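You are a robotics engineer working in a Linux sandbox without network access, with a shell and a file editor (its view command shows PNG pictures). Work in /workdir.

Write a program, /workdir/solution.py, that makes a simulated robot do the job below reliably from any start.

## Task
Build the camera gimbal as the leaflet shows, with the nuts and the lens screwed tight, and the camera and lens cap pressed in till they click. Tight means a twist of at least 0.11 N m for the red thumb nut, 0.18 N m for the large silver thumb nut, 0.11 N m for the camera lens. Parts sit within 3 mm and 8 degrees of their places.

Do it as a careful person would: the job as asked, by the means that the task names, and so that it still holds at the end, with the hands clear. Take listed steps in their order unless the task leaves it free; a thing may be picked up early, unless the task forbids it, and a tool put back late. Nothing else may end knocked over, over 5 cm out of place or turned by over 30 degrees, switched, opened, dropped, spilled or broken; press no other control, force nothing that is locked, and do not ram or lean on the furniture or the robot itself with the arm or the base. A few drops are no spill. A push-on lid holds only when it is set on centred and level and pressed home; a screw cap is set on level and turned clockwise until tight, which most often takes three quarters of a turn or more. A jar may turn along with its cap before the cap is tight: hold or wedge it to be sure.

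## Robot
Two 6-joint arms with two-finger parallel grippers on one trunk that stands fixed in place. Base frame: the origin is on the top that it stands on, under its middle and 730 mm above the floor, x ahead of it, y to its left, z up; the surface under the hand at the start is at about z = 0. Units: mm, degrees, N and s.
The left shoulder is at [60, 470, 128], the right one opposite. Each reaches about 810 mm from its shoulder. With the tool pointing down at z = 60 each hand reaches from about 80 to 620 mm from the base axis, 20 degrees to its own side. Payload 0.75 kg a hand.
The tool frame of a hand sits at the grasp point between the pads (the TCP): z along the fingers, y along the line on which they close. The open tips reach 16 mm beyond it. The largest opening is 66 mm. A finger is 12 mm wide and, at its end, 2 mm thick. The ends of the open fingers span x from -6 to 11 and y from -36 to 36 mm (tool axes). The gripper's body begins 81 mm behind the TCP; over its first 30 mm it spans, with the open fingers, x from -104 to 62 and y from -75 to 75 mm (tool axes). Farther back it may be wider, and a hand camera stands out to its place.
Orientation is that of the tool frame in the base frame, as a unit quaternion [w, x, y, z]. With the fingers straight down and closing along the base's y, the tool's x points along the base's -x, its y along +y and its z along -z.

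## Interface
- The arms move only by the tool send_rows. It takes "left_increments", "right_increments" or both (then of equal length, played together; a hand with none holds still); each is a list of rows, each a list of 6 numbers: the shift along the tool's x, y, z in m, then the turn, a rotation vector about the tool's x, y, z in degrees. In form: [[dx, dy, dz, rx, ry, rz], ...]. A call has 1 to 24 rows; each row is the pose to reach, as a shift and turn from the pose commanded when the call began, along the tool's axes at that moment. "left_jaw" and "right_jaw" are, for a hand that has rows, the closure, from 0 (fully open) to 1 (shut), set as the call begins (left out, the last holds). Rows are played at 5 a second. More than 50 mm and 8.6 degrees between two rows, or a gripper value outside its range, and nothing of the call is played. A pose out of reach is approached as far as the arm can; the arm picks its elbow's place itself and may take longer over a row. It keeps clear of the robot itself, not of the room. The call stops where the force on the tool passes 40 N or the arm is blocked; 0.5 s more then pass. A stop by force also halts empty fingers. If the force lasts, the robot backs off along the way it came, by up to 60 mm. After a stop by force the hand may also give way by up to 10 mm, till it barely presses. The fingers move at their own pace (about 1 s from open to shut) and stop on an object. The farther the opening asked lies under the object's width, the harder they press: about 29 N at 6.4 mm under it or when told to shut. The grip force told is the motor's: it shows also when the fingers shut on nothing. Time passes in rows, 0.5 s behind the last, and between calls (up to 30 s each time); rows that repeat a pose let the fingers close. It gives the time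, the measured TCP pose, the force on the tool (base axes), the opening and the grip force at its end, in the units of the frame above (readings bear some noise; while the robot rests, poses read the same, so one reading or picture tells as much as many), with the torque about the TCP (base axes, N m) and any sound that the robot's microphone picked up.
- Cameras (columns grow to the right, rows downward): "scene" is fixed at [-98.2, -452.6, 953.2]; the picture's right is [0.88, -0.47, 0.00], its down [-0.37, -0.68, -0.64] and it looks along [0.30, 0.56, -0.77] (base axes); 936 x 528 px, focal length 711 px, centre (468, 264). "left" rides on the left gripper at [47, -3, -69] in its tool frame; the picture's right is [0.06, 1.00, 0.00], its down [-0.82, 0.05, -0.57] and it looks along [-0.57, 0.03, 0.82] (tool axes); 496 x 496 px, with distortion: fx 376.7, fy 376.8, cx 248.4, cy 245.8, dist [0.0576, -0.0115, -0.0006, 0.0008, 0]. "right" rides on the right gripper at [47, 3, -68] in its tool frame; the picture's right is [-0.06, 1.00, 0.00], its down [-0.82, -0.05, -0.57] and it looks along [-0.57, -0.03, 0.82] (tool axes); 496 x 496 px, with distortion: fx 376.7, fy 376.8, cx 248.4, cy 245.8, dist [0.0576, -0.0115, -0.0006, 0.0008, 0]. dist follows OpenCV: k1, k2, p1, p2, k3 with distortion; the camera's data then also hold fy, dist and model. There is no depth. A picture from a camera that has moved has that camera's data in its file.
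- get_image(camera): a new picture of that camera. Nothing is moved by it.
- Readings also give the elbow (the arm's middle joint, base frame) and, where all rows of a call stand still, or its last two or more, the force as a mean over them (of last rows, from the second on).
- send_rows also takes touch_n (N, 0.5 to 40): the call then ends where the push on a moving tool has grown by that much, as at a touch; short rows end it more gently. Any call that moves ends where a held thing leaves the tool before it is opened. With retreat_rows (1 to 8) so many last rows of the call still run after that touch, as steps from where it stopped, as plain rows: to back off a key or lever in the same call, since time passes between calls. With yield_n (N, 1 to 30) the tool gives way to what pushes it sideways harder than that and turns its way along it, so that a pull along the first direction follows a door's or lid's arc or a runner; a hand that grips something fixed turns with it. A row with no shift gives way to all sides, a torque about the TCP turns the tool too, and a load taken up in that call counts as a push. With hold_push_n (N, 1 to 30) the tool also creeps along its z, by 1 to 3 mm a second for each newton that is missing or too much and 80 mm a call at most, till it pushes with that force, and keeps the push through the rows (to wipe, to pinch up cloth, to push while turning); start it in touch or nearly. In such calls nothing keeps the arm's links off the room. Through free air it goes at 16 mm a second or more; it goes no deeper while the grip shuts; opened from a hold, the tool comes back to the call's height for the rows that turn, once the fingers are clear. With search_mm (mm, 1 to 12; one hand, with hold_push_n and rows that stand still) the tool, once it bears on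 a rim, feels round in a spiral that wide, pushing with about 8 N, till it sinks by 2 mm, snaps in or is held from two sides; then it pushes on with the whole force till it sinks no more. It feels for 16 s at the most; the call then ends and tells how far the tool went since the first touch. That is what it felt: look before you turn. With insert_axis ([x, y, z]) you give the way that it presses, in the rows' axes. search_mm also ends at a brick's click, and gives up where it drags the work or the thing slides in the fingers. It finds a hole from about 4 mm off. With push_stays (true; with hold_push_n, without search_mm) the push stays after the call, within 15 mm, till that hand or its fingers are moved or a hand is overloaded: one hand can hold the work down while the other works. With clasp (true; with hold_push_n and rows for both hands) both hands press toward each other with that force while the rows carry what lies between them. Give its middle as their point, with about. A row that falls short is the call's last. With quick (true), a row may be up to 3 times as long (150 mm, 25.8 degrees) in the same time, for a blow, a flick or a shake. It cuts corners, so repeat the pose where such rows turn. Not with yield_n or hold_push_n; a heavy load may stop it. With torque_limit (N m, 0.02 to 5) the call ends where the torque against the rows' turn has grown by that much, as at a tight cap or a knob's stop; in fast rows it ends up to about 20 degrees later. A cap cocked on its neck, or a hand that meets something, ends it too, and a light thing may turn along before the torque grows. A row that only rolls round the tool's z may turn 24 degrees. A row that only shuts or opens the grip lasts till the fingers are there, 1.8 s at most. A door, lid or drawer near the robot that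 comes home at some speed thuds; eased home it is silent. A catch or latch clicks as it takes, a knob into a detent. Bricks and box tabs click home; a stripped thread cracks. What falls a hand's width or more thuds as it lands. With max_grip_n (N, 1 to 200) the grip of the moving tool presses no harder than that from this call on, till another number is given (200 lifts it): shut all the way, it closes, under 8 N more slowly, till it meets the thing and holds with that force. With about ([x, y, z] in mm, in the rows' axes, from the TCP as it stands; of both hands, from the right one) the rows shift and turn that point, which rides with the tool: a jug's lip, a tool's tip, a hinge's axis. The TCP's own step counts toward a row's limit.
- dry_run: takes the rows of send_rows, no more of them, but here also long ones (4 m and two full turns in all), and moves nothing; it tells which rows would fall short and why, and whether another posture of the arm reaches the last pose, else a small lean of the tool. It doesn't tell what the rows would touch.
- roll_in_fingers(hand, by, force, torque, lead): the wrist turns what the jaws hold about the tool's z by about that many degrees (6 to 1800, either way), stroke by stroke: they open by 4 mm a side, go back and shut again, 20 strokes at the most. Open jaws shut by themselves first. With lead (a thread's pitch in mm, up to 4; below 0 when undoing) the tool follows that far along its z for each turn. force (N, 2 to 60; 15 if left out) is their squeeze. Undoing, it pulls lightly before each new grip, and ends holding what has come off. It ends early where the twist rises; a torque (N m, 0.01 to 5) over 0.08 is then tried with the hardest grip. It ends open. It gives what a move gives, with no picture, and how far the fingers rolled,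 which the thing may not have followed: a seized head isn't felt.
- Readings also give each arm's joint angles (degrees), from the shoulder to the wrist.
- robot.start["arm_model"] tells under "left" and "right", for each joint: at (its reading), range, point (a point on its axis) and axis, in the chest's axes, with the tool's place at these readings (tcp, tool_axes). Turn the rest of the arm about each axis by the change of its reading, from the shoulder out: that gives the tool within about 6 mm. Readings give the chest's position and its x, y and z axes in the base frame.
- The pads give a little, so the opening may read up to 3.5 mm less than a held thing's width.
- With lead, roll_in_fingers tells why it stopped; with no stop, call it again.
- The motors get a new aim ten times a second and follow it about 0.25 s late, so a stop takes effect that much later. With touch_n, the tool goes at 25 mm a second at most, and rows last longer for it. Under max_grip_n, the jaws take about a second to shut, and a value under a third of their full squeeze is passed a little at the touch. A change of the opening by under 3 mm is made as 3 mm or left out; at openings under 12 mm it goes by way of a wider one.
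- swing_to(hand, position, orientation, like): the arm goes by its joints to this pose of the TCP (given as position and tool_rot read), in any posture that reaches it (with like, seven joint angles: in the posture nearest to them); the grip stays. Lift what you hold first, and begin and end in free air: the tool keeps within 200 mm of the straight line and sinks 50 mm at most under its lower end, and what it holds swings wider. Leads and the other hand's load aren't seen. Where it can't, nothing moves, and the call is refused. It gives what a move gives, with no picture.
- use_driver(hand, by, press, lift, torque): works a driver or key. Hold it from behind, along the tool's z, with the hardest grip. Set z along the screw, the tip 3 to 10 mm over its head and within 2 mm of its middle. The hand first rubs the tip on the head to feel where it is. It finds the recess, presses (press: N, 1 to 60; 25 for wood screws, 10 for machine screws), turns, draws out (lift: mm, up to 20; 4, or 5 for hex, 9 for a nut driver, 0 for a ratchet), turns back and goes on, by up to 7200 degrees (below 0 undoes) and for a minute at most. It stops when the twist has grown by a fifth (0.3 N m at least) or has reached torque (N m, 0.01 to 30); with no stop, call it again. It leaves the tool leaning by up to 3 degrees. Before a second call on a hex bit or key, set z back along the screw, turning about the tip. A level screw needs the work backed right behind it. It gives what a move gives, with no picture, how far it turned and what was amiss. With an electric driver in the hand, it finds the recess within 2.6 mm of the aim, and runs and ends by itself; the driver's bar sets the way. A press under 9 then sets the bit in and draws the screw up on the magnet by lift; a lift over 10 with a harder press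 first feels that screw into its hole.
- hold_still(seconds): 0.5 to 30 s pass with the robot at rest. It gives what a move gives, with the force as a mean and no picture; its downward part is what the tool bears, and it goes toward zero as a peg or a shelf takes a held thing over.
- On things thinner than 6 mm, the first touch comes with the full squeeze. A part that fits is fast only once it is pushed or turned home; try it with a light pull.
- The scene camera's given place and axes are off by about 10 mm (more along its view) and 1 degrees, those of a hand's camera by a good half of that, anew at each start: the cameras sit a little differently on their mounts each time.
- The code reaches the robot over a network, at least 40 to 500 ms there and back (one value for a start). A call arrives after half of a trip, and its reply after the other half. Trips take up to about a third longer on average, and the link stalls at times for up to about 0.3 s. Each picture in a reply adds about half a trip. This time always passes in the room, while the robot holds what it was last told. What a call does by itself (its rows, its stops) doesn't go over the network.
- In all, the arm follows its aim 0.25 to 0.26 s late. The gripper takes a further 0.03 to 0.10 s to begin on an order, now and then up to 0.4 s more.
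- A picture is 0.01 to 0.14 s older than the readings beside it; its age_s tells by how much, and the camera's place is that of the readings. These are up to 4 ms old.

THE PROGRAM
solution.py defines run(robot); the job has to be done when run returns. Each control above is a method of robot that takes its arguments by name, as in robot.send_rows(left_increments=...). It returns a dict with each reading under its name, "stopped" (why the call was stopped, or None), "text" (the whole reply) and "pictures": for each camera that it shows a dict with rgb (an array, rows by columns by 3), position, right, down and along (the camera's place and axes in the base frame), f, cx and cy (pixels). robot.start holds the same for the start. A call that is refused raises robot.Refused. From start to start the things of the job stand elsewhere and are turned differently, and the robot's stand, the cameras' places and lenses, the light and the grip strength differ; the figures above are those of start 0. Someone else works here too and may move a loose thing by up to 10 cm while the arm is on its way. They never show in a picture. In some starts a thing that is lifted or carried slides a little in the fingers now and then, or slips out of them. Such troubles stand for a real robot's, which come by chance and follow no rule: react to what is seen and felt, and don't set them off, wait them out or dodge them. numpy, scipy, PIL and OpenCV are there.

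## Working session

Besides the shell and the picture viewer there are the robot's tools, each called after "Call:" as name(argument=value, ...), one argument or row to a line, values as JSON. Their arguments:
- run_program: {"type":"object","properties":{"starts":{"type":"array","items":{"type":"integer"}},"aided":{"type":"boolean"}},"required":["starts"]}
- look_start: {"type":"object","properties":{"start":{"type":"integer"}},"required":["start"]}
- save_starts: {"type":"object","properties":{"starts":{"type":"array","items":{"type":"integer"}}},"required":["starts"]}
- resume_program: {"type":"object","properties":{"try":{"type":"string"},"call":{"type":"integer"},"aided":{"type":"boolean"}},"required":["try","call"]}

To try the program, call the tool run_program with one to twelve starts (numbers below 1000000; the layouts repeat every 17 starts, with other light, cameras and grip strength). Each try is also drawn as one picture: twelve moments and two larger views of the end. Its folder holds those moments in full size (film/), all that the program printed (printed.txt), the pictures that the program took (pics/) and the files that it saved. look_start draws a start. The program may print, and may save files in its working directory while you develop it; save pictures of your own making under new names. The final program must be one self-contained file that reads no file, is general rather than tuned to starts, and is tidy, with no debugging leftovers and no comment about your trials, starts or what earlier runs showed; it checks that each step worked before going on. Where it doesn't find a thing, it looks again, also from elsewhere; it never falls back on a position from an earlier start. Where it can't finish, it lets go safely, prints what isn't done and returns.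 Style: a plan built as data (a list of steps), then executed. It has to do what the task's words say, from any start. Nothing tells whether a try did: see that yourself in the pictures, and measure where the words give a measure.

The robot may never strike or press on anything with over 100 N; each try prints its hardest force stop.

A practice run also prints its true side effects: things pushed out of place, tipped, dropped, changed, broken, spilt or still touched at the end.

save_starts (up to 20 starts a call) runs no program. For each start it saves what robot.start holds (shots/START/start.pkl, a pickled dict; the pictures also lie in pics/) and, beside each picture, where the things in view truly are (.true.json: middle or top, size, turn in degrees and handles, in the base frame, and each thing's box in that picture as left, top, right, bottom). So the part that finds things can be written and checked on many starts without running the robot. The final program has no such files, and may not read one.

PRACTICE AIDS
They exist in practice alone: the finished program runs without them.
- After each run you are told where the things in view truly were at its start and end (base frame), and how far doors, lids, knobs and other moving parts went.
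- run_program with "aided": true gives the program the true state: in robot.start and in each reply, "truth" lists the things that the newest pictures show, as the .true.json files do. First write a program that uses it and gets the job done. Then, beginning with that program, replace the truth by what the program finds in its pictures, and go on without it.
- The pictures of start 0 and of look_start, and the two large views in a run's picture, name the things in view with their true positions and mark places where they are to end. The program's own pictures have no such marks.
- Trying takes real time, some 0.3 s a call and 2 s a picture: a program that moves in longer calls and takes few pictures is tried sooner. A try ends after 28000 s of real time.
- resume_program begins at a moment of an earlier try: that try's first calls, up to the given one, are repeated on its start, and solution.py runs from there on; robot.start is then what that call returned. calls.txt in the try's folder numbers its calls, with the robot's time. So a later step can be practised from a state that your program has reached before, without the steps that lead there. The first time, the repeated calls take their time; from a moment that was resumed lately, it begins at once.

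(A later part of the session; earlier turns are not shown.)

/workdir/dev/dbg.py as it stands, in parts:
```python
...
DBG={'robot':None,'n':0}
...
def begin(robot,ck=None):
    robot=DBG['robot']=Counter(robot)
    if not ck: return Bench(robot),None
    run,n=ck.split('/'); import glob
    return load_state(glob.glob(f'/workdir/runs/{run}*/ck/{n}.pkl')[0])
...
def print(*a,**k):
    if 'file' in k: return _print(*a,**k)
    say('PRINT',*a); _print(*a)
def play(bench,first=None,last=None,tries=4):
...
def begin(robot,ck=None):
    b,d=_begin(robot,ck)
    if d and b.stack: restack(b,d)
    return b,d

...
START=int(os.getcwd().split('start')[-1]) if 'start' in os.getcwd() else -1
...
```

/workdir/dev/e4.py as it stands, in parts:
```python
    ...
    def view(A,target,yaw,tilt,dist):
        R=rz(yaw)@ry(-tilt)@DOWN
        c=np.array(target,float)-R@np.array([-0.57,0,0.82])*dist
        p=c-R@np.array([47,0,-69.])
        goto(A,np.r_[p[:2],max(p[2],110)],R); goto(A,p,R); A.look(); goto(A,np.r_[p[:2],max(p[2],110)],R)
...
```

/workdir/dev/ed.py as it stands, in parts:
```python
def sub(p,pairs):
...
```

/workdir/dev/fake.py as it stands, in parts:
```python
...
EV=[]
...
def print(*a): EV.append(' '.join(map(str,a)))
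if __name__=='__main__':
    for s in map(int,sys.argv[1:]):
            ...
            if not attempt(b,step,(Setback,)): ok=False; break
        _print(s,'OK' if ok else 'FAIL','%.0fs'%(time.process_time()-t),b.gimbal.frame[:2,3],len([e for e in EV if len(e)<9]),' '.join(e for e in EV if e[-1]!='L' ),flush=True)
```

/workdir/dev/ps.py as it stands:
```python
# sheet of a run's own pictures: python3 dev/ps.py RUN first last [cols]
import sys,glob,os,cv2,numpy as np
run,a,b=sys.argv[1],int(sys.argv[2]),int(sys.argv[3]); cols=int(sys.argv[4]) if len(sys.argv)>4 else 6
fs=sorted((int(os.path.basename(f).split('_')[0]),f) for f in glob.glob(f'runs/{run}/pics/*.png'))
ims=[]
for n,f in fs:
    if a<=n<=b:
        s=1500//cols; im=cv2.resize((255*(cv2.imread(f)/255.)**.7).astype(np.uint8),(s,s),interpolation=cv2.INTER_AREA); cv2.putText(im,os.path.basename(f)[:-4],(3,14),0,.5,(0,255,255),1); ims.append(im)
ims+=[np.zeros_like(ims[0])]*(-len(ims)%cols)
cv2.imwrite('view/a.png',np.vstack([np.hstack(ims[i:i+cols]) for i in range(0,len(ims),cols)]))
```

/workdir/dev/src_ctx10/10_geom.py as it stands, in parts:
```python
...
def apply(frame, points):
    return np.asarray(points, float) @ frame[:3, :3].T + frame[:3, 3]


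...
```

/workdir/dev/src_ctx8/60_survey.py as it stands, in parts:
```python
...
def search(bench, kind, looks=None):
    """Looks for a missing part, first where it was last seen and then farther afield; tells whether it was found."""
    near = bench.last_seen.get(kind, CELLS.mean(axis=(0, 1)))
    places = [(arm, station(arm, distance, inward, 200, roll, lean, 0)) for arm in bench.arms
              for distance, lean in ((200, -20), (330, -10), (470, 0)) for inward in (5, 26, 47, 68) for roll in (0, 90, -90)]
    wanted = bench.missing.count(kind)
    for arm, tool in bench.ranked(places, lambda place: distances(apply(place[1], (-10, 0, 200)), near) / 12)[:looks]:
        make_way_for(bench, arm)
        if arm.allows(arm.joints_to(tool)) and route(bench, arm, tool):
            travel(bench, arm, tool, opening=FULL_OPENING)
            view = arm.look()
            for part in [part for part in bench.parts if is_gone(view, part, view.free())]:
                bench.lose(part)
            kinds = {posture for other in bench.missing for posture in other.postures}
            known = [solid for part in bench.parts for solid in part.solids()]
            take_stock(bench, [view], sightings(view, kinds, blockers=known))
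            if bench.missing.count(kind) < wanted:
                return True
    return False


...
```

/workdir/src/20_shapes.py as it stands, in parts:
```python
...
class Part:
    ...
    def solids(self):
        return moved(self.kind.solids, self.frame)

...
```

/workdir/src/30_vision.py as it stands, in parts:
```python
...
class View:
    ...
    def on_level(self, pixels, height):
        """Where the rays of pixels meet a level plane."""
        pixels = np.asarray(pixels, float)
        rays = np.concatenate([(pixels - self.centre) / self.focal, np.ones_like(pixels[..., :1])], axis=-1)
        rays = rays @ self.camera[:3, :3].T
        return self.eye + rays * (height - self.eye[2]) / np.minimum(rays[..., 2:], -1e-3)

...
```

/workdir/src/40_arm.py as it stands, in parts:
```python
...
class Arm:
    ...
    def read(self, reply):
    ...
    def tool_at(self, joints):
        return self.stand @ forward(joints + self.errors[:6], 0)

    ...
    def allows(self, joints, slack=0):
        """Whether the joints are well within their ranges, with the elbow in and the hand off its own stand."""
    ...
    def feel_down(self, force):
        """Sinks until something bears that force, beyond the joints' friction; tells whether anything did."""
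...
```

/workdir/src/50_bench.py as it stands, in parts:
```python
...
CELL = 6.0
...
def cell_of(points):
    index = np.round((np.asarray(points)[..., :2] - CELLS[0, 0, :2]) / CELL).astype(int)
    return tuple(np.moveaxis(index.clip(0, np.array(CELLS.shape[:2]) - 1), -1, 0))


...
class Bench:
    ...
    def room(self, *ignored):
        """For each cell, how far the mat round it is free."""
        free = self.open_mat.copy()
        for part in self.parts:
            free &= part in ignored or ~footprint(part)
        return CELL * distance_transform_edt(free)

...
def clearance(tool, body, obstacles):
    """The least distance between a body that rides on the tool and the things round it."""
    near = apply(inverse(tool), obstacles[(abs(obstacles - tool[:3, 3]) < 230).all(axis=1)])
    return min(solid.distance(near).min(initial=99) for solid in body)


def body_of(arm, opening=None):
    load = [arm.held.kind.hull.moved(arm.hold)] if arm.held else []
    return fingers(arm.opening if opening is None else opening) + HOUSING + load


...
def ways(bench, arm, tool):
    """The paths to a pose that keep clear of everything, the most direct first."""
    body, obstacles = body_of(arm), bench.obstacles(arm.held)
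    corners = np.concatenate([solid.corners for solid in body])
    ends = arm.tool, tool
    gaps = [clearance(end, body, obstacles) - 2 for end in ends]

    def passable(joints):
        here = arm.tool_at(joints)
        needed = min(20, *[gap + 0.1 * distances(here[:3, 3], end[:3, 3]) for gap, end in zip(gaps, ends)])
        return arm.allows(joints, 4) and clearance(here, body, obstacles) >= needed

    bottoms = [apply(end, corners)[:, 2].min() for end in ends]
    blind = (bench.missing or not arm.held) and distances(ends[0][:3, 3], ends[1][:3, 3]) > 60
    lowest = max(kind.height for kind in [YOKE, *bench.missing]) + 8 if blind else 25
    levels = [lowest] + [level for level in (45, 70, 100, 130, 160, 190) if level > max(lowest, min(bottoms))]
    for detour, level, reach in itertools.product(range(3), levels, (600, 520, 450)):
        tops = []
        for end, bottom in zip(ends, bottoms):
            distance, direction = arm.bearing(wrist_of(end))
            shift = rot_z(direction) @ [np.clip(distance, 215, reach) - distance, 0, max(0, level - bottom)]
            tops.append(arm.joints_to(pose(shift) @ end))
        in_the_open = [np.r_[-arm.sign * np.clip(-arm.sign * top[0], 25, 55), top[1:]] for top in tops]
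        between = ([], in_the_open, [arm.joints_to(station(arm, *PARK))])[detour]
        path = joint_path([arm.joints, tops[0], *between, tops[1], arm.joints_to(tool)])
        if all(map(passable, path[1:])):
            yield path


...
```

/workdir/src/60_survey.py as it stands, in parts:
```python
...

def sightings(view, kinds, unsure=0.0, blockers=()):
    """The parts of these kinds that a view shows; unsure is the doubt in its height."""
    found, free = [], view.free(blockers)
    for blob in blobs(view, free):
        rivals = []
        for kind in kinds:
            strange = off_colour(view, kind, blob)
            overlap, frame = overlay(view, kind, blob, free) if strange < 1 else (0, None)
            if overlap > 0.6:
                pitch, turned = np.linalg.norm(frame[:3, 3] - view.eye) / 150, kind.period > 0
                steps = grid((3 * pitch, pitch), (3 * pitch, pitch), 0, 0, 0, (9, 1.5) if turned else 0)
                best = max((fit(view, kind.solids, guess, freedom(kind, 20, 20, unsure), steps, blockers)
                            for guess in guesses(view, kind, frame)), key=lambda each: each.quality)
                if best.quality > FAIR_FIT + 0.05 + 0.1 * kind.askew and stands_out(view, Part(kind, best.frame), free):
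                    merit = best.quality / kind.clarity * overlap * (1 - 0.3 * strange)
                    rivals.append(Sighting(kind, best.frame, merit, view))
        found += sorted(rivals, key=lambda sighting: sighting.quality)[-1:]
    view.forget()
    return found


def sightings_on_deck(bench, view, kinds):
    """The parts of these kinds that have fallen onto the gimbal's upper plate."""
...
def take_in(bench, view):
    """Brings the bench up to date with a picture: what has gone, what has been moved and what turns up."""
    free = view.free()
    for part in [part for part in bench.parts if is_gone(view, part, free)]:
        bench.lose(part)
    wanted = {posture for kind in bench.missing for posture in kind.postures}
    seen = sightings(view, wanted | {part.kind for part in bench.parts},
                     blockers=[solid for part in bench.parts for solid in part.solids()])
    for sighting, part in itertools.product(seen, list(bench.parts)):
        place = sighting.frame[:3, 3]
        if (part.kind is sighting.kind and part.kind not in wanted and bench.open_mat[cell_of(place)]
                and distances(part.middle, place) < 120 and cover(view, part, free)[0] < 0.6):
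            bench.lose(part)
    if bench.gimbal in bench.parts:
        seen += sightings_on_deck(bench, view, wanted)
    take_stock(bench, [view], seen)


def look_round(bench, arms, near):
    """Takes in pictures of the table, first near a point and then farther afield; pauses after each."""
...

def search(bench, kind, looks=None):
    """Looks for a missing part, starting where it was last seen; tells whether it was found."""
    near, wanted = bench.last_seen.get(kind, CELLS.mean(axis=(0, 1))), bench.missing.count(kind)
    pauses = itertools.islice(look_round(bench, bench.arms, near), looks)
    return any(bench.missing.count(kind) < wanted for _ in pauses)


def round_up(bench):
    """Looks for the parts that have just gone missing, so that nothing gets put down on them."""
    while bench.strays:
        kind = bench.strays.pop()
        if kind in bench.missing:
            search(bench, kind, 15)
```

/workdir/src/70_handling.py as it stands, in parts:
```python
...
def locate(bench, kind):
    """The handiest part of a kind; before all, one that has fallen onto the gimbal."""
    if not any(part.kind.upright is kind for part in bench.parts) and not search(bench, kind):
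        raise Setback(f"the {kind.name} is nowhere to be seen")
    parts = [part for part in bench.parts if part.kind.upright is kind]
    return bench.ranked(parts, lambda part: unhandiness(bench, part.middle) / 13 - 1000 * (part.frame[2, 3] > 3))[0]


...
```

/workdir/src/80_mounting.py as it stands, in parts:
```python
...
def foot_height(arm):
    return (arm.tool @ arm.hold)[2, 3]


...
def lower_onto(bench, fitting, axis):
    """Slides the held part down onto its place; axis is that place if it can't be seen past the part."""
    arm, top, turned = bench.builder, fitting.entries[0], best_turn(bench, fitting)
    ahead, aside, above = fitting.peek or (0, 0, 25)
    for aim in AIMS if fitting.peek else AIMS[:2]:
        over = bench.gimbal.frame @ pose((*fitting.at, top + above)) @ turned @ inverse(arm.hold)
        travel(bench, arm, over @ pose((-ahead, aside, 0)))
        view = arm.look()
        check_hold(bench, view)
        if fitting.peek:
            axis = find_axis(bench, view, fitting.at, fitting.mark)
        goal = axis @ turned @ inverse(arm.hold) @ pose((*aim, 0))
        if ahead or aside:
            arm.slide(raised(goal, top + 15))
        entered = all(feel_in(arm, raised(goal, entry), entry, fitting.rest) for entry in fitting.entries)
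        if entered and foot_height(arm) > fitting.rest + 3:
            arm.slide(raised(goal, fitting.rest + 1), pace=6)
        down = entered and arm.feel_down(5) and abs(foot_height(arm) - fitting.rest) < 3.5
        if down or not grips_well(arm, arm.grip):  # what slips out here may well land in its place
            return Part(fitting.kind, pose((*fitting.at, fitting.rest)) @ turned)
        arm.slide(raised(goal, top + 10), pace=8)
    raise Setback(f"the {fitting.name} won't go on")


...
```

```bash
cd /workdir && python3 - <<'E'
import sys; sys.path.insert(0,'dev')
from ed import sub
sub('src/60_survey.py',[
('''def sightings(view, kinds, unsure=0.0, blockers=()):
    """The parts of these kinds that a view shows; unsure is the doubt in its height."""
    found, free = [], view.free(blockers)
''','''def sightings(view, kinds, unsure=0.0, blockers=(), within=True):
    """The parts of these kinds that a view shows within a mask; unsure is the doubt in its height."""
    found, free = [], view.free(blockers) & within
'''),
('''    seen = sightings(view, wanted | {part.kind for part in bench.parts},
                     blockers=[solid for part in bench.parts for solid in part.solids()])
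''','''    known = [solid for part in bench.parts for solid in part.solids()]
    seen = sightings(view, wanted | {part.kind for part in bench.parts}, blockers=known)
'''),
('''    if bench.gimbal in bench.parts:
        seen += sightings_on_deck(bench, view, wanted)
''','''    # A part that has come to lie against some fixed thing shows its shape only over the open mat.
    ground = view.on_level(np.indices(view.size).T, 0)
    seen += sightings(view, wanted, blockers=known, within=bench.room(*bench.parts)[cell_of(ground)] > CELL)
    if bench.gimbal in bench.parts:
        seen += sightings_on_deck(bench, view, wanted)
'''),
('def search(bench, kind, looks=None):','def search(bench, kind):'),
('''    pauses = itertools.islice(look_round(bench, bench.arms, near), looks)
    return any(bench.missing.count(kind) < wanted for _ in pauses)
''','''    return any(bench.missing.count(kind) < wanted for _ in look_round(bench, bench.arms, near))
'''),
('search(bench, kind, 15)','search(bench, kind)'),
])
sub('src/80_mounting.py',[
('''        down = entered and arm.feel_down(5) and abs(foot_height(arm) - fitting.rest) < 3.5
''','''        down = entered and arm.feel_down(5) and abs(foot_height(arm) - fitting.rest) < leeway
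'''),
('''    ahead, aside, above = fitting.peek or (0, 0, 25)
''','''    (ahead, aside, above), leeway = fitting.peek or (0, 0, 25), max(3.5, (fitting.entries[-1] - fitting.rest) / 6)
''')])
E
cat > dev/e29.py <<'E'
def run(robot):
    bench,done=begin(robot,None); DBG['bench']=bench
    play(bench,None,{101:'put on the floating plate',107:'put on the yoke'}.get(START),8)
E
dev/mk.sh dev/dbg.py dev/e29.py
```

```text
(no output)
```

Call:
run_program(
  starts=[101,104,107],
  aided=true,
)

```text
start 101: the program ran to its end; ended at 681 s after 452 calls; force stops 0; side effects: none; picture: runs/055_start101/film.png
truly, at the start (base frame, mm): gimbal mounting plate middle [339.0, 42.0, 24.0], turned -106.0 degrees; tall blue damper middle [147.0, -6.0, 8.0], turned 16.0 degrees; short white damper middle [287.0, 267.0, 6.0], turned -33.0 degrees; tall blue damper middle [278.0, -70.0, 8.0], turned -67.0 degrees; short white damper middle [123.0, 87.0, 6.0], turned 161.0 degrees; tall blue damper middle [294.0, 366.0, 8.0], turned 3.0 degrees; short white damper middle [181.0, 126.0, 6.0], turned -116.0 degrees; tall blue damper middle [205.0, 86.0, 8.0], turned -163.0 degrees; short white damper middle [347.0, 288.0, 6.0], turned -42.0 degrees; floating plate middle [458.0, 235.0, 20.0], turned -92.0 degrees; pan motor middle [318.0, -217.0, 10.0], turned 153.0 degrees; gimbal yoke middle [413.0, -173.0, 33.0], turned 151.0 degrees; red thumb nut middle [262.0, 186.0, 6.0], turned 157.0 degrees; red thumb nut middle [221.0, 266.0, 6.0], turned 147.0 degrees; red thumb nut middle [447.0, 17.0, 6.0], turned 54.0 degrees; red thumb nut middle [359.0, 150.0, 6.0], turned -64.0 degrees
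truly, at the end (base frame, mm): gimbal mounting plate middle [383.0, 370.0, 24.0], turned 1.0 degrees; short white damper middle [287.0, 267.0, 6.0], turned -33.0 degrees; tall blue damper middle [428.0, 407.0, 14.0], turned -7.0 degrees; short white damper middle [123.0, 87.0, 6.0], turned 161.0 degrees; short white damper middle [181.0, 126.0, 6.0], turned -116.0 degrees; tall blue damper middle [336.0, 406.0, 14.0], turned -113.0 degrees; short white damper middle [190.0, 198.0, 6.0], turned -82.0 degrees; floating plate middle [382.0, 370.0, 42.0], turned -179.0 degrees; pan motor middle [318.0, -217.0, 10.0], turned 153.0 degrees; gimbal yoke middle [413.0, -173.0, 33.0], turned 151.0 degrees; red thumb nut middle [262.0, 186.0, 6.0], turned 157.0 degrees; red thumb nut middle [221.0, 266.0, 6.0], turned 147.0 degrees; red thumb nut middle [447.0, 17.0, 6.0], turned 54.0 degrees; red thumb nut middle [359.0, 150.0, 6.0], turned -64.0 degrees; large silver thumb nut middle [353.0, -67.0, 7.0], turned 28.0 degrees; survey camera middle [454.0, 107.0, 22.0], turned -102.0 degrees
set out the mounting plate: the left hand was stopped on its way: stopped in row 12 (left hand): the held thing left the tool; the commanded pose is now the measured one
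set out the mounting plate: the left hand was stopped on its way: stopped in row 17 (left hand): the held thing left the tool; the commanded pose is now the measured one

start 104: the program ran to its end; ended at 3041 s after 1899 calls; force stops 0; side effects: none; picture: runs/055_start104/film.png
truly, at the start (base frame, mm): gimbal mounting plate middle [279.0, -20.0, 24.0], turned 140.0 degrees; tall blue damper middle [438.0, 136.0, 8.0], turned -17.0 degrees; short white damper middle [225.0, 280.0, 6.0], turned 76.0 degrees; short white damper middle [229.0, 230.0, 6.0], turned -54.0 degrees; tall blue damper middle [199.0, 342.0, 8.0], turned 150.0 degrees; short white damper middle [152.0, 159.0, 6.0], turned -164.0 degrees; tall blue damper middle [120.0, -43.0, 8.0], turned 146.0 degrees; short white damper middle [277.0, 264.0, 6.0], turned 49.0 degrees; floating plate middle [412.0, 230.0, 20.0], turned -90.0 degrees; pan motor middle [369.0, -161.0, 10.0], turned 167.0 degrees; gimbal yoke middle [139.0, -254.0, 33.0], turned 160.0 degrees; red thumb nut middle [114.0, 248.0, 6.0], turned 34.0 degrees; red thumb nut middle [299.0, 313.0, 6.0], turned -94.0 degrees; red thumb nut middle [502.0, 312.0, 6.0], turned 95.0 degrees; red thumb nut middle [302.0, 421.0, 6.0], turned -18.0 degrees; large silver thumb nut middle [283.0, -280.0, 7.0], turned -92.0 degrees
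truly, at the end (base frame, mm): gimbal mounting plate middle [360.0, 388.0, 24.0], turned -163.0 degrees; tall blue damper middle [414.0, 367.0, 14.0], turned 50.0 degrees; short white damper middle [414.0, 367.0, 32.0], turned 102.0 degrees; tall blue damper middle [326.0, 341.0, 14.0], turned -146.0 degrees; short white damper middle [306.0, 409.0, 32.0], turned -19.0 degrees; short white damper middle [393.0, 435.0, 32.0], turned -110.0 degrees; short white damper middle [326.0, 340.0, 32.0], turned 67.0 degrees; floating plate middle [359.0, 388.0, 42.0], turned 17.0 degrees; pan motor middle [359.0, 388.0, 36.0], turned -96.0 degrees; gimbal yoke middle [359.0, 388.0, 79.0], turned -163.0 degrees; red thumb nut middle [393.0, 436.0, 44.0], turned 159.0 degrees; red thumb nut middle [326.0, 340.0, 44.0], turned -145.0 degrees; red thumb nut middle [414.0, 367.0, 44.0], turned 113.0 degrees; red thumb nut middle [305.0, 409.0, 44.0], turned -48.0 degrees; large silver thumb nut middle [359.0, 388.0, 58.0], turned 7.0 degrees; survey camera middle [359.0, 388.0, 98.0], turned -163.0 degrees
DONE

start 107: the program ran to its end; ended at 2139 s after 1144 calls; force stops 0; side effects: none; picture: runs/055_start107/film.png
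truly, at the start (base frame, mm): gimbal mounting plate middle [257.0, 59.0, 24.0], turned 63.0 degrees; tall blue damper middle [384.0, 151.0, 8.0], turned 122.0 degrees; short white damper middle [259.0, -100.0, 6.0], turned -175.0 degrees; tall blue damper middle [135.0, -33.0, 8.0], turned -17.0 degrees; short white damper middle [435.0, -7.0, 6.0], turned 161.0 degrees; tall blue damper middle [151.0, 141.0, 8.0], turned 125.0 degrees; short white damper middle [153.0, 335.0, 6.0], turned -170.0 degrees; tall blue damper middle [78.0, 103.0, 8.0], turned -72.0 degrees; short white damper middle [198.0, 210.0, 6.0], turned -34.0 degrees; floating plate middle [364.0, 364.0, 20.0], turned 51.0 degrees; pan motor middle [237.0, -198.0, 10.0], turned -2.0 degrees; gimbal yoke middle [519.0, -304.0, 33.0], turned -38.0 degrees; red thumb nut middle [410.0, 106.0, 6.0], turned -107.0 degrees; red thumb nut middle [287.0, 187.0, 6.0], turned 99.0 degrees; red thumb nut middle [208.0, 421.0, 6.0], turned 147.0 degrees; red thumb nut middle [133.0, 212.0, 6.0], turned 55.0 degrees
truly, at the end (base frame, mm): gimbal mounting plate middle [346.0, 360.0, 24.0], turned 114.0 degrees; short white damper middle [398.0, 333.0, 32.0], turned -100.0 degrees; short white damper middle [332.0, 304.0, 32.0], turned -107.0 degrees; tall blue damper middle [295.0, 388.0, 14.0], turned -165.0 degrees; short white damper middle [361.0, 417.0, 32.0], turned 5.0 degrees; tall blue damper middle [332.0, 304.0, 14.0], turned -2.0 degrees; short white damper middle [295.0, 388.0, 32.0], turned -1.0 degrees; floating plate middle [347.0, 360.0, 42.0], turned 114.0 degrees; pan motor middle [347.0, 360.0, 36.0], turned 31.0 degrees; gimbal yoke middle [347.0, 360.0, 79.0], turned -66.0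 degrees; red thumb nut middle [332.0, 304.0, 44.0], turned -83.0 degrees; red thumb nut middle [295.0, 388.0, 44.0], turned 85.0 degrees; red thumb nut middle [398.0, 333.0, 44.0], turned 114.0 degrees; red thumb nut middle [361.0, 417.0, 44.0], turned 150.0 degrees; large silver thumb nut middle [190.0, -127.0, 7.0], turned 40.0 degrees; survey camera middle [346.0, -94.0, 22.0], turned 16.0 degrees
```

```bash
cd /workdir && tail -150 runs/054_start104/calls.txt | awk '{printf "%s:%s:%s ", $1,$2,substr($4,1,4)}'; echo; python3 dev/ps.py 054_start104 1640 1900 6; ls runs/054_start104/pics | grep json | sort -n | tail -14 | tr '\n' ' '
```

```text
1618:2606.5:send 1619:2607.5:send 1620:2611.9:send 1621:2611.9:get_ 1622:2615.6:send 1623:2617.2:send 1624:2618.7:send 1625:2619.9:send 1626:2621.5:send 1627:2625.1:send 1628:2626.0:send 1629:2630.2:send 1630:2630.3:get_ 1631:2634.0:send 1632:2635.5:send 1633:2637.2:send 1634:2638.8:send 1635:2642.0:send 1636:2642.9:send 1637:2645.9:send 1638:2646.0:get_ 1639:2649.1:swin 1640:2650.7:send 1641:2652.2:send 1642:2653.8:send 1643:2655.4:send 1644:2656.9:send 1645:2658.5:send 1646:2660.1:send 1647:2661.2:send 1648:2662.8:send 1649:2663.8:send 1650:2664.7:send 1651:2665.7:send 1652:2666.9:send 1653:2668.8:send 1654:2668.9:get_ 1655:2670.8:dry_ 1656:2671.3:dry_ 1657:2671.5:dry_ 1658:2676.8:send 1659:2680.8:send 1660:2680.9:get_ 1661:2681.7:dry_ 1662:2686.9:send 1663:2686.9:get_ 1664:2689.5:send 1665:2691.0:send 1666:2692.6:send 1667:2694.0:send 1668:2694.5:dry_ 1669:2695.0:dry_ 1670:2700.5:send 1671:2701.4:send 1672:2702.2:swin 1673:2704.4:send 1674:2704.6:dry_ 1675:2704.7:dry_ 1676:2710.1:send 1677:2712.3:send 1678:2714.3:send 1679:2715.8:send 1680:2717.4:send 1681:2719.4:send 1682:2721.2:send 1683:2721.2:get_ 1684:2722.3:send 1685:2723.9:send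 1686:2724.0:dry_ 1687:2724.1:dry_ 1688:2727.3:send 1689:2727.3:get_ 1690:2730.4:dry_ 1691:2730.6:dry_ 1692:2730.7:dry_ 1693:2736.0:send 1694:2736.8:send 1695:2736.9:get_ 1696:2737.7:dry_ 1697:2742.2:send 1698:2742.3:get_ 1699:2744.8:send 1700:2746.4:send 1701:2748.0:send 1702:2749.5:send 1703:2750.9:send 1704:2751.0:dry_ 1705:2751.1:dry_ 1706:2753.7:send 1707:2755.9:send 1708:2757.5:send 1709:2759.1:send 1710:2760.6:send 1711:2762.2:send 1712:2763.8:send 1713:2765.3:send 1714:2767.1:send 1715:2767.2:get_ 1716:2767.6:dry_ 1717:2767.7:dry_ 1718:2772.0:send 1719:2772.1:get_ 1720:2775.2:send 1721:2776.8:send 1722:2778.4:send 1723:2779.9:send 1724:2781.5:send 1725:2782.8:send 1726:2783.3:dry_ 1727:2786.4:send 1728:2786.5:get_ 1729:2789.4:send 1730:2790.8:send 1731:2792.4:send 1732:2793.9:send 1733:2795.5:send 1734:2797.1:send 1735:2798.7:send 1736:2800.2:send 1737:2801.8:send 1738:2803.4:send 1739:2805.0:send 1740:2806.9:send 1741:2807.0:get_ 1742:2808.1:dry_ 1743:2809.6:send 1744:2809.7:get_ 1745:2811.8:dry_ 1746:2814.1:send 1747:2815.7:send 1748:2817.3:send 1749:2818.8:send 1750:2820.4:send 1751:2822.0:send 1752:2823.6:send 1753:2825.1:send 1754:2826.8:send 1755:2828.4:send 1756:2830.0:send 1757:2831.5:send 1758:2833.1:send 1759:2835.1:send 1760:2835.2:get_ 1761:2837.4:send 1762:2838.5:send 1763:2839.5:send 1764:2840.7:send 1765:2840.7:dry_ 1766:2841.5:swin 1767:2845.5:send 
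1709_left.json 1725_left.json 1732_left.json 1735_left.json 1755_left.json 1761_left.json 1767_left.json 1770_left.json 1787_left.json 1791_left.json 1800_left.json 1813_left.json 1816_left.json 1833_left.json 
```

```bash
cd /workdir && cat > solution.py <<'E'
def run(robot):
    print(robot.start["text"][:1500])
    robot.get_image(camera="scene"); robot.get_image(camera="left")
E
```

```text
(no output)
```

Call:
resume_program(
  try="054_start104",
  call=1670,
)

```text
start 104: the program ran to its end; ended at 2701 s after 2 calls; force stops 1, the hardest at 40 N; side effects: gb lid is still touched; picture: runs/056_start104/film.png
truly, at the start (base frame, mm): gimbal mounting plate middle [279.0, -20.0, 24.0], turned 140.0 degrees; tall blue damper middle [438.0, 136.0, 8.0], turned -17.0 degrees; short white damper middle [225.0, 280.0, 6.0], turned 76.0 degrees; short white damper middle [229.0, 230.0, 6.0], turned -54.0 degrees; tall blue damper middle [199.0, 342.0, 8.0], turned 150.0 degrees; short white damper middle [152.0, 159.0, 6.0], turned -164.0 degrees; tall blue damper middle [120.0, -43.0, 8.0], turned 146.0 degrees; short white damper middle [277.0, 264.0, 6.0], turned 49.0 degrees; floating plate middle [412.0, 230.0, 20.0], turned -90.0 degrees; pan motor middle [369.0, -161.0, 10.0], turned 167.0 degrees; gimbal yoke middle [139.0, -254.0, 33.0], turned 160.0 degrees; red thumb nut middle [114.0, 248.0, 6.0], turned 34.0 degrees; red thumb nut middle [299.0, 313.0, 6.0], turned -94.0 degrees; red thumb nut middle [502.0, 312.0, 6.0], turned 95.0 degrees; red thumb nut middle [302.0, 421.0, 6.0], turned -18.0 degrees; large silver thumb nut middle [283.0, -280.0, 7.0], turned -92.0 degrees
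truly, at the end (base frame, mm): gimbal mounting plate middle [348.0, 380.0, 24.0], turned -168.0 degrees; short white damper middle [400.0, 355.0, 32.0], turned 98.0 degrees; short white damper middle [296.0, 405.0, 32.0], turned -23.0 degrees; short white damper middle [310.0, 335.0, 32.0], turned 62.0 degrees; floating plate middle [348.0, 380.0, 42.0], turned 13.0 degrees; gimbal yoke middle [348.0, 380.0, 79.0], turned -168.0 degrees; red thumb nut middle [311.0, 335.0, 44.0], turned -142.0 degrees; red thumb nut middle [401.0, 354.0, 44.0], turned 114.0 degrees; red thumb nut middle [295.0, 405.0, 44.0], turned -44.0 degrees; survey camera middle [348.0, 380.0, 98.0], turned -167.0 degrees; camera lens middle [348.0, 380.0, 129.0], turned 142.0 degrees; lens cap middle [262.0, 173.0, 8.0], turned 24.0 degrees; red scrap tray middle [420.0, -480.0, 11.0], turned -90.0 degrees; propeller blade middle [305.0, -604.0, 67.0], turned 90.0 degrees; gimbal leaflet middle [581.0, 30.0, 133.0], turned -90.0 degrees; propeller leaflet middle [581.0, -700.0, 133.0], turned -90.0 degrees
clock: 2700.5
left_position: [262.6, 167.5, 18.0]
left_tool_rot: [-0.053, 0.252, 0.964, 0.067]
left_force: [0.9, -1.3, 0.4]
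left_moment: [0.11, 0.05, -0.01]
left_width: 42.2
left_grasp_force: 23.0
left_joint angles: [57.0, 19.2, 0.0, 106.9, -1.7, 63.5, 28.6]
left_elbow: [144.0, 340.0, 391.9]
right_position: [349.4, -468.2, 214.8]
right_tool_rot: [0.012, 0.017, 1.0, 0.006]
right_force: [-1.0, -1.0, 0.1]
right_moment: [-0.01, -0.02, 0.0]
right_width: 47.2
right_grasp_force: 0.0
right_joint angles: [-0.1, -14.0, 0.0, 107.6, 0.7, 85.0, 1.7]
right_elbow: [45.0, -469.9, 434.0]
left joints allow a turn about the tool's z of: [200.0, -140.0]
chest position: [0.1, -0.1, 127.9]
chest axes: [[1.0, 0.0, 0.0], [0.0, 1.0, 0.0], [0.0, 0.0, 1.0]]
stops so far: 1, the hardest at 40 N
stopped in row 24 (left hand): the force on the tool passed its limit at 40 N (the readings are from after the stop); the commanded pose is now the measured one
```

```bash
cd /workdir && sed -n 16,30p dev/fake.py | cut -c1-200; cat > dev/t50.py <<'E'
import sys; sys.argv=sys.argv[:1]+sys.argv[1:]
src=open('/workdir/dev/fake.py').read(); i=src.index("if __name__=='__main__':")
exec(src[:i])
_route=route
def route(bench,arm,tool,then=()):
    p=_route(bench,arm,tool,then)
    if p is not None and sys._getframe(1).f_code.co_name=='travel':
        c=np.concatenate([s.corners for s in body_of(arm)]); z=[apply(arm.tool_at(q),c)[:,2].min() for q in [arm.joints]+p]
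        if min(z)<min(z[0],z[-1],24)-2: EV.append('DIP(%.0f %.0f %.0f)'%(z[0],min(z),z[-1]))
    return p
exec(src[i:].replace("if e[-1]!='L'","if e[:3]=='DIP' or len(e)>9"))
E
(timeout 570 python3 dev/t50.py 18 19 20 21 22 23 25 27 2>&1 | cut -c1-200) & (timeout 570 python3 dev/t50.py 34 41 43 45 46 47 48 49 50 2>&1 | cut -c1-200); wait
```

```text
    n,b,e=Un(open(f,'rb')).load()
    for k,v in dict(strays=[],setbacks=0,dice=np.random.default_rng(1),stack={},last_seen={}).items(): b.__dict__.setdefault(k,v)
    for a in b.arms: a.held=a.grip=None; a.set_errors(a.errors*(np.arange(17)>8)*(np.arange(17)<15))
    return b
EV=[]
def follow(s,path,opening=None,**o):
    for q in path:
        if not s.allows(q,6): EV.append('LIMIT %s %s'%(s.side,q)); break
    s.joints=s.aim=path[-1]
    if opening is not None: s.opening=opening
Arm.follow=follow
def settle(s,tool,*a,**k): s.joints=s.aim=s.joints_to(tool)
Arm.settle=settle; Arm.can_follow=lambda s,p:True; Arm.look=lambda s:None; Arm.relax=lambda s:None
def feel_down(s,f):
    if s.held and foot_height(s)<8 and foot_height(s)<5: s.joints=s.joints_to(raised(s.tool,-min(3,foot_height(s))))
Traceback (most recent call last):
  File "/workdir/dev/t50.py", line 11, in <module>
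    exec(src[i:].replace("if e[-1]!='L'","if e[:3]=='DIP' or len(e)>9"))
    ~~~~^^^^^^^^^^^^^^^^^^^^^^^^^^^^^^^^^^^^^^^^^^^^^^^^^^^^^^^^^^^^^^^^
  File "<string>", line 1
    w) @ rot_y(180 - lean)
     ^
SyntaxError: unmatched ')'
Traceback (most recent call last):
  File "/workdir/dev/t50.py", line 11, in <module>
    exec(src[i:].replace("if e[-1]!='L'","if e[:3]=='DIP' or len(e)>9"))
    ~~~~^^^^^^^^^^^^^^^^^^^^^^^^^^^^^^^^^^^^^^^^^^^^^^^^^^^^^^^^^^^^^^^^
  File "<string>", line 1
    w) @ rot_y(180 - lean)
     ^
SyntaxError: unmatched ')'
```

```bash
cd /workdir && sed -i 's/\bsrc\b/FAKE/g; s/\bi=FAKE/CUT=FAKE/; s/FAKE\[:i\]/FAKE[:CUT]/; s/FAKE\[i:\]/FAKE[CUT:]/' dev/t50.py && (timeout 570 python3 dev/t50.py 18 19 20 21 22 23 25 27 2>&1 | cut -c1-200) & (sleep 1; cd /workdir; timeout 570 python3 dev/t50.py 34 41 43 45 46 47 48 49 50 2>&1 | cut -c1-200); wait
```

```text
34 OK 16s [264. 198.] 28 
41 OK 29s [372. 366.] 34 
43 OK 20s [372. 378.] 27 
45 OK 28s [384. 474.] 29 DIP(30 13 30) DIP(30 8 30)
46 OK 20s [384. 390.] 27 
47 OK 24s [288. 222.] 30 
48 OK 23s [384. 366.] 29 DIP(30 12 30)
49 OK 26s [288. 234.] 32 
50 OK 21s [384. 366.] 31 
18 OK 27s [384. 426.] 30 
19 OK 26s [396. 390.] 32 DIP(30 11 30)
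20 OK 20s [372. 342.] 31 
21 OK 38s [384. 366.] 31 
22 OK 38s [360. 366.] 34 DIP(30 18 30)
23 OK 33s [360. 354.] 33 DIP(30 -9 30)
25 OK 22s [264. 198.] 32 DIP(30 15 30)
27 OK 26s [324. 174.] 32 
```

```bash
cd /workdir && python3 - <<'E'
import sys; sys.path.insert(0,'dev')
from ed import sub
sub('src/50_bench.py',[
('''    gaps = [clearance(end, body, obstacles) - 2 for end in ends]
''','''    gaps = [clearance(end, body, obstacles) - 2 for end in ends]
    bottoms = [apply(end, corners)[:, 2].min() for end in ends]
'''),
('''        return arm.allows(joints, 4) and clearance(here, body, obstacles) >= needed

    bottoms = [apply(end, corners)[:, 2].min() for end in ends]
''','''        off_the_table = apply(here, corners)[:, 2].min() > min(25, *bottoms) - 3
        return off_the_table and arm.allows(joints, 4) and clearance(here, body, obstacles) >= needed

''')])
E
(timeout 570 python3 dev/t50.py 18 19 20 21 22 23 25 27 2>&1 | cut -c1-200) & (timeout 570 python3 dev/t50.py 34 41 43 45 46 47 48 49 50 2>&1 | cut -c1-200); wait; grep -h "HOLD floating\|PRINT\|found\|search done" runs/055_start101/log.txt runs/055_start107/log.txt | cut -c1-170; python3 dev/ps.py 054_start107 440 720 6
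```

```text
34 OK 17s [264. 198.] 28 
41 OK 30s [372. 366.] 34 
43 OK 20s [372. 378.] 27 
45 OK 29s [384. 474.] 29 
46 OK 20s [384. 390.] 27 
47 OK 25s [288. 222.] 30 
48 OK 23s [384. 366.] 29 
49 OK 27s [288. 234.] 32 
50 OK 20s [384. 366.] 31 
18 OK 27s [384. 426.] 30 
19 OK 26s [396. 390.] 32 
20 OK 21s [372. 342.] 31 
21 OK 38s [384. 366.] 31 
22 OK 38s [360. 366.] 34 
23 OK 33s [360. 354.] 33 
25 OK 22s [264. 198.] 32 
27 OK 21s [324. 174.] 32 
[232 342s] PRINT set out the mounting plate: the left hand was stopped on its way: stopped in row 12 (left hand): the held thing left the tool; the commanded pose is now 
[246 356s]   found mounting plate/1 [353. 165.  34.] yaw 89 true [([352.0, 170.0, 35.0], -91.0, 3, [8.0, 62.0])]
[246 356s]  search done mounting plate True 8
[261 388s] PRINT set out the mounting plate: the left hand was stopped on its way: stopped in row 17 (left hand): the held thing left the tool; the commanded pose is now 
[271 398s]   found mounting plate [380. 273.  23.] yaw 150 true [([377.0, 273.0, 24.0], -30.0, 0, [0.0, 47.0])]
[271 398s]  search done mounting plate True 4
[439 657s]   HOLD floating plate q 0.71 [ 0.1  0.1  0.9  0.3 -0.1  0.3] w 13.6 est [384.1 369.5  90.6] true [([382.0, 370.0, 90.0], -179.0, 0, [70.0, 110.0])]
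[393 704s]   HOLD floating plate q 0.74 [-0.1  0.   1.1  0.  -0.   0.3] w 13.7 est [359.5 369.8  92. ] true [([356.0, 373.0, 91.0], 123.0, 0, [71.0, 111.0])]
```

View /workdir/view/a.png

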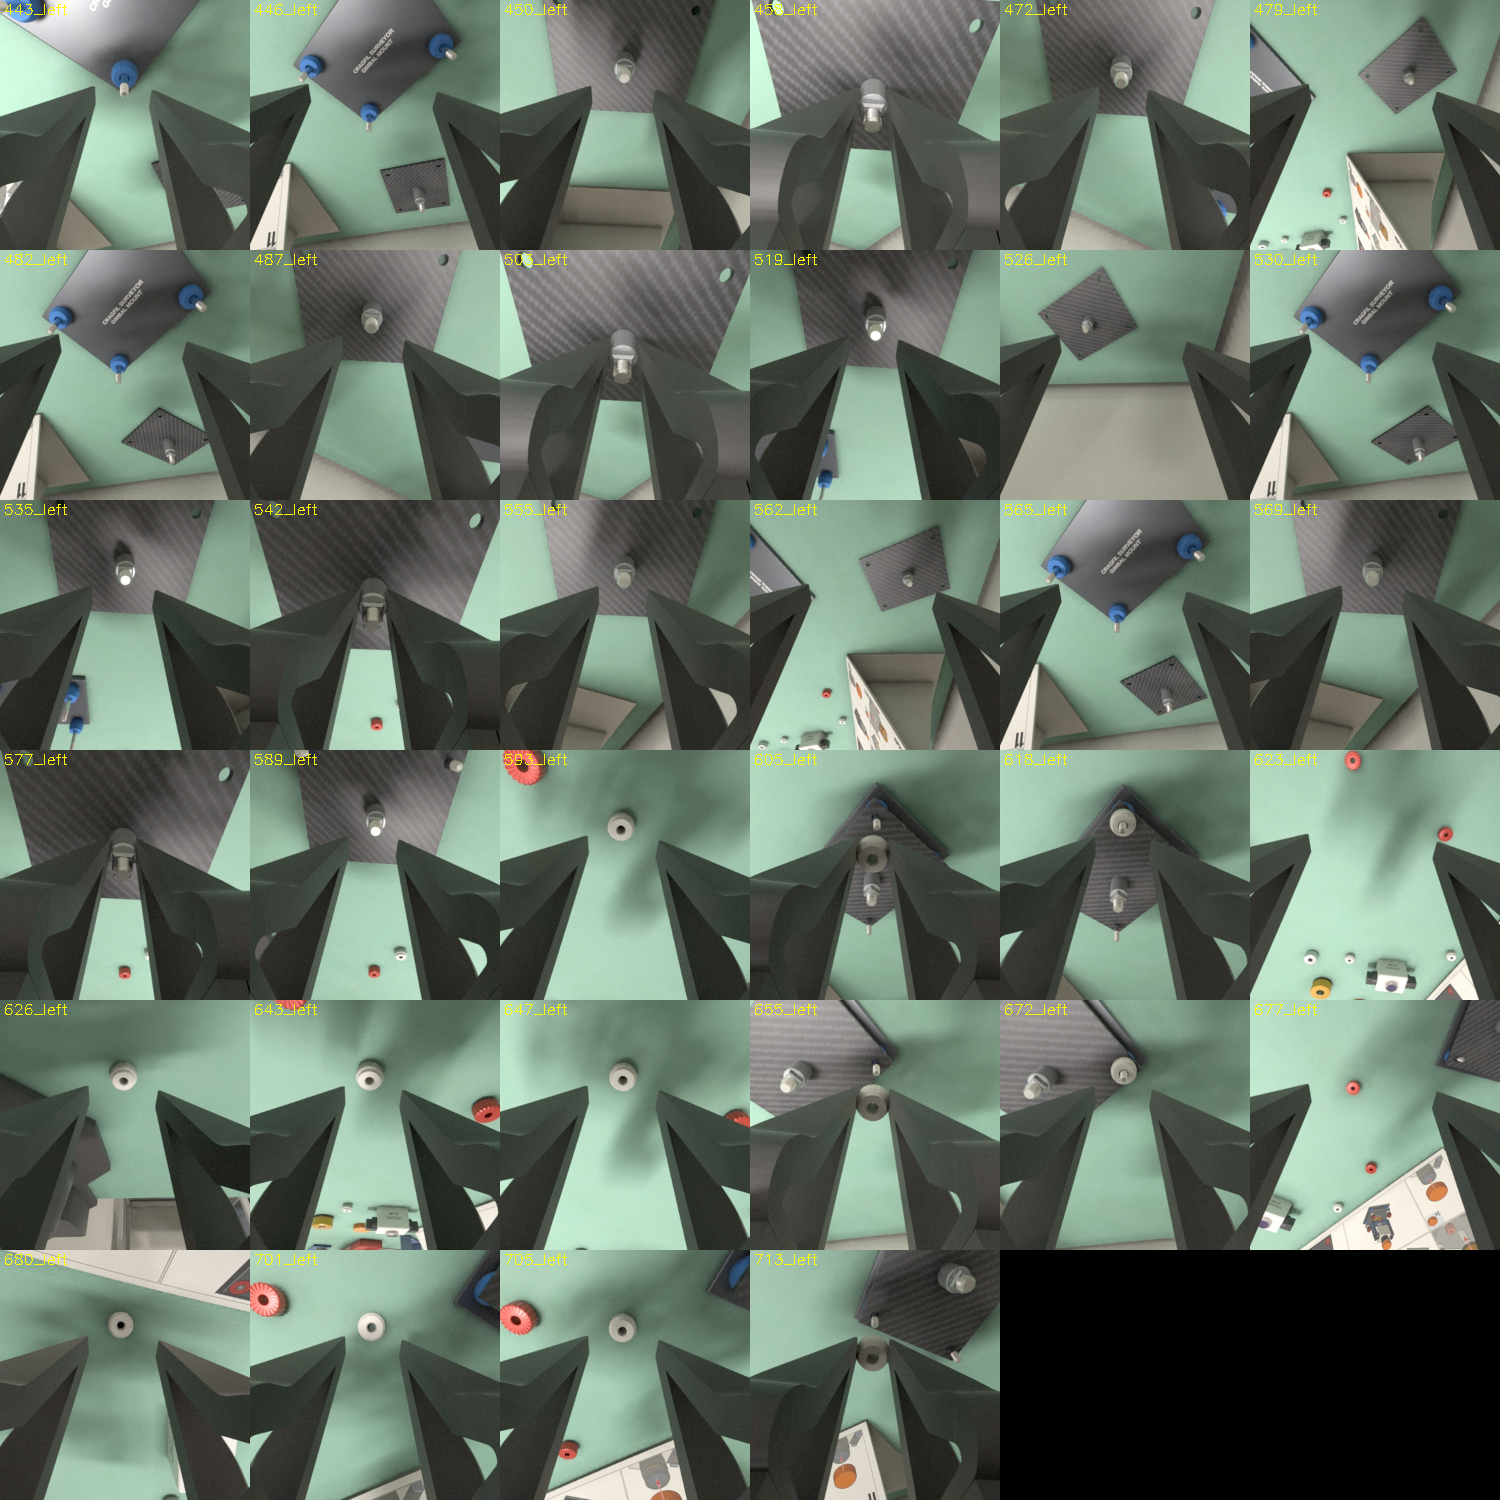

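```bash
cd /workdir && grep -A1 -h "HOLD floating" runs/04[4-8]*/log.txt runs/05*/log.txt | grep -v "^--" | sed 's/.*HOLD floating plate//; s/ est.*//; s/.*fit check_hold/   =>/; s/ at \[[^]]*\]//' | paste - - | sort -k1,1 | awk '{print}' | cut -c1-140
```

```text
 q 0.57 [-0.   0.2  0.5 -0.5 -0.4 -0.3] w 13.7	   => q 0.56 n 110 moved [-0.12  0.    0.  ] [0. 0. 0.]
 q 0.65 [-0.4  0.   0.3  0.   0.   0. ] w 13.6	   => q 0.64 n 205 moved [ 0.32 -0.15 -0.02] [-0. -0. -0.]
 q 0.66 [-0.   0.   0.6  0.2  0.1  0.2] w 13.7	   => q 0.61 n 162 moved [ 0.02  0.03 -0.02] [-0. -0. -0.]
 q 0.67 [ 0.1  0.   0.1  0.  -0.1 -0. ] w 13.7	   => q 0.67 n 160 moved [-0.05  0.11 -0.01] [-0.  0.  0.]
 q 0.67 [ 0.5  0.   0.1 -0.  -0.1 -0.1] w 13.7	   => q 0.67 n 145 moved [-0.38 -0.19 -0.  ] [ 0.  -0.   0.2]
 q 0.67 [-0.1 -0.   0.4  0.  -0.4  0.2] w 13.8	   => q 0.61 n 193 moved [ 0.15 -0.13 -0.02] [-0.  -0.  -0.3]
 q 0.67 [-0.3  0.   0.8  0.1 -0.1  0.1] w 13.8	   => q 0.62 n 136 moved [ 0.25  0.17 -0.01] [ 0.  -0.1 -0.2]
 q 0.68 [ 0.6  0.  -2.8  0.3  0.2 -0. ] w 13.7	   => q 0.37 n 164 moved [ 0.19 -0.46  0.  ] [0.  0.  0.8]
 q 0.68 [-0.2  0.   0.6  0.   0.  -0. ] w 13.8	   => q 0.64 n 173 moved [ 0.17 -0.05 -0.01] [-0.  -0.   0.1]
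 q 0.68 [-0.4  0.   0.4  0.  -0.2  0.1] w 13.7	   => q 0.64 n 153 moved [ 0.25 -0.29 -0.01] [ 0.  -0.  -0.2]
 q 0.69 [ 0.   0.  -0.2 -0.   0.1  0.3] w 13.8	   => q 0.69 n 195 moved [0.06 0.05 0.01] [ 0.   0.  -0.2]
 q 0.69 [ 1.1  0.  -3.6 -0.1  0.7 -0.5] w 13.7	   => q 0.30 n 216 moved [0.6  0.39 0.  ] [ 0.   0.  -0.6]
 q 0.69 [-0.   0.1  0.2 -0.   0.4  0.1] w 13.8	   => q 0.70 n 258 moved [-0.06  0.07 -0.01] [ 0.   0.  -0.1]
 q 0.69 [-0.2  0.1  0.2  0.3 -0.1  0. ] w 13.8	   => q 0.67 n 201 moved [ 0.13 -0.06 -0.01] [-0.1  0.   0. ]
 q 0.69 [-0.2  0.1  0.3 -0.1 -0.1  0. ] w 13.5	   => q 0.66 n 144 moved [ 0.1  -0.02 -0.02] [ 0.  -0.   0.3]
 q 0.69 [-0.4  0.   0.3 -0.1  0.2 -0.1] w 13.7	   => q 0.69 n 216 moved [ 0.29  0.11 -0.02] [0. 0. 0.]
 q 0.69 [-0.6  0.1  0.9 -0.2  0.4  0. ] w 13.5	   => q 0.57 n 191 moved [ 0.24 -0.31 -0.01] [-0.1  0.  -0.2]
 q 0.70 [ 0.   0.1  0.3 -0.2 -0.1  0.1] w 13.6	   => q 0.68 n 189 moved [ 0.02  0.02 -0.02] [-0. -0. -0.]
 q 0.70 [ 0.1  0.1  0.  -0.1 -0.1 -0.2] w 13.7	   => q 0.69 n 221 moved [-0.12  0.02 -0.  ] [ 0.  -0.   0.2]
 q 0.70 [-0.3  0.   0.4 -0.2 -0.   0.1] w 13.7	   => q 0.69 n 214 moved [ 0.22  0.06 -0.02] [ 0.  -0.  -0.1]
 q 0.71 [ 0.1  0.1  0.9  0.3 -0.1  0.3] w 13.6	   => q 0.56 n 182 moved [ 0.23  0.29 -0.01] [-0.  -0.  -0.1]
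 q 0.71 [ 0.2  0.   0.2  0.  -0.   0.2] w 13.6	   => q 0.71 n 187 moved [-0.05  0.2  -0.02] [-0.   0.  -0.2]
 q 0.71 [ 0.3  0.1  0.3  0.1 -0.  -0.2] w 13.8	   => q 0.69 n 179 moved [-0.26  0.03 -0.02] [-0.  -0.   0.2]
 q 0.71 [ 0.4  0.1  0.1 -0.  -0.  -0.4] w 13.7	   => q 0.69 n 173 moved [-0.4  -0.17 -0.01] [-0.  -0.   0.4]
 q 0.71 [-0.7  0.   1.9  0.  -0.4  0.7] w 13.6	   => q 0.36 n 192 moved [-0.22 -0.02 -0.  ] [-0.   0.  -0.2]
 q 0.72 [-0.3  0.1  0.   0.2  0.2 -0.1] w 13.8	   => q 0.73 n 140 moved [ 0.14  0.24 -0.  ] [-0.  -0.   0.1]
 q 0.74 [ 0.1  0.1  0.7 -0.  -0.1 -0.2] w 13.8	   => q 0.68 n 171 moved [-0.    0.11 -0.01] [-0.   0.   0.3]
 q 0.74 [-0.1  0.   1.1  0.  -0.   0.3] w 13.7	   => q 0.58 n 201 moved [-0.17 -0.2  -0.01] [-0.  -0.  -0.2]
 q 0.74 [-0.1  0.1  0.8 -0.  -0.2 -0. ] w 13.5	   => q 0.65 n 208 moved [-0.09  0.13 -0.02] [ 0. -0. -0.]
 q 0.75 [-0.1  0.   0.7 -0.  -0.1  0.1] w 13.6	   => q 0.70 n 198 moved [-0.1   0.01 -0.02] [ 0.   0.  -0.1]
```

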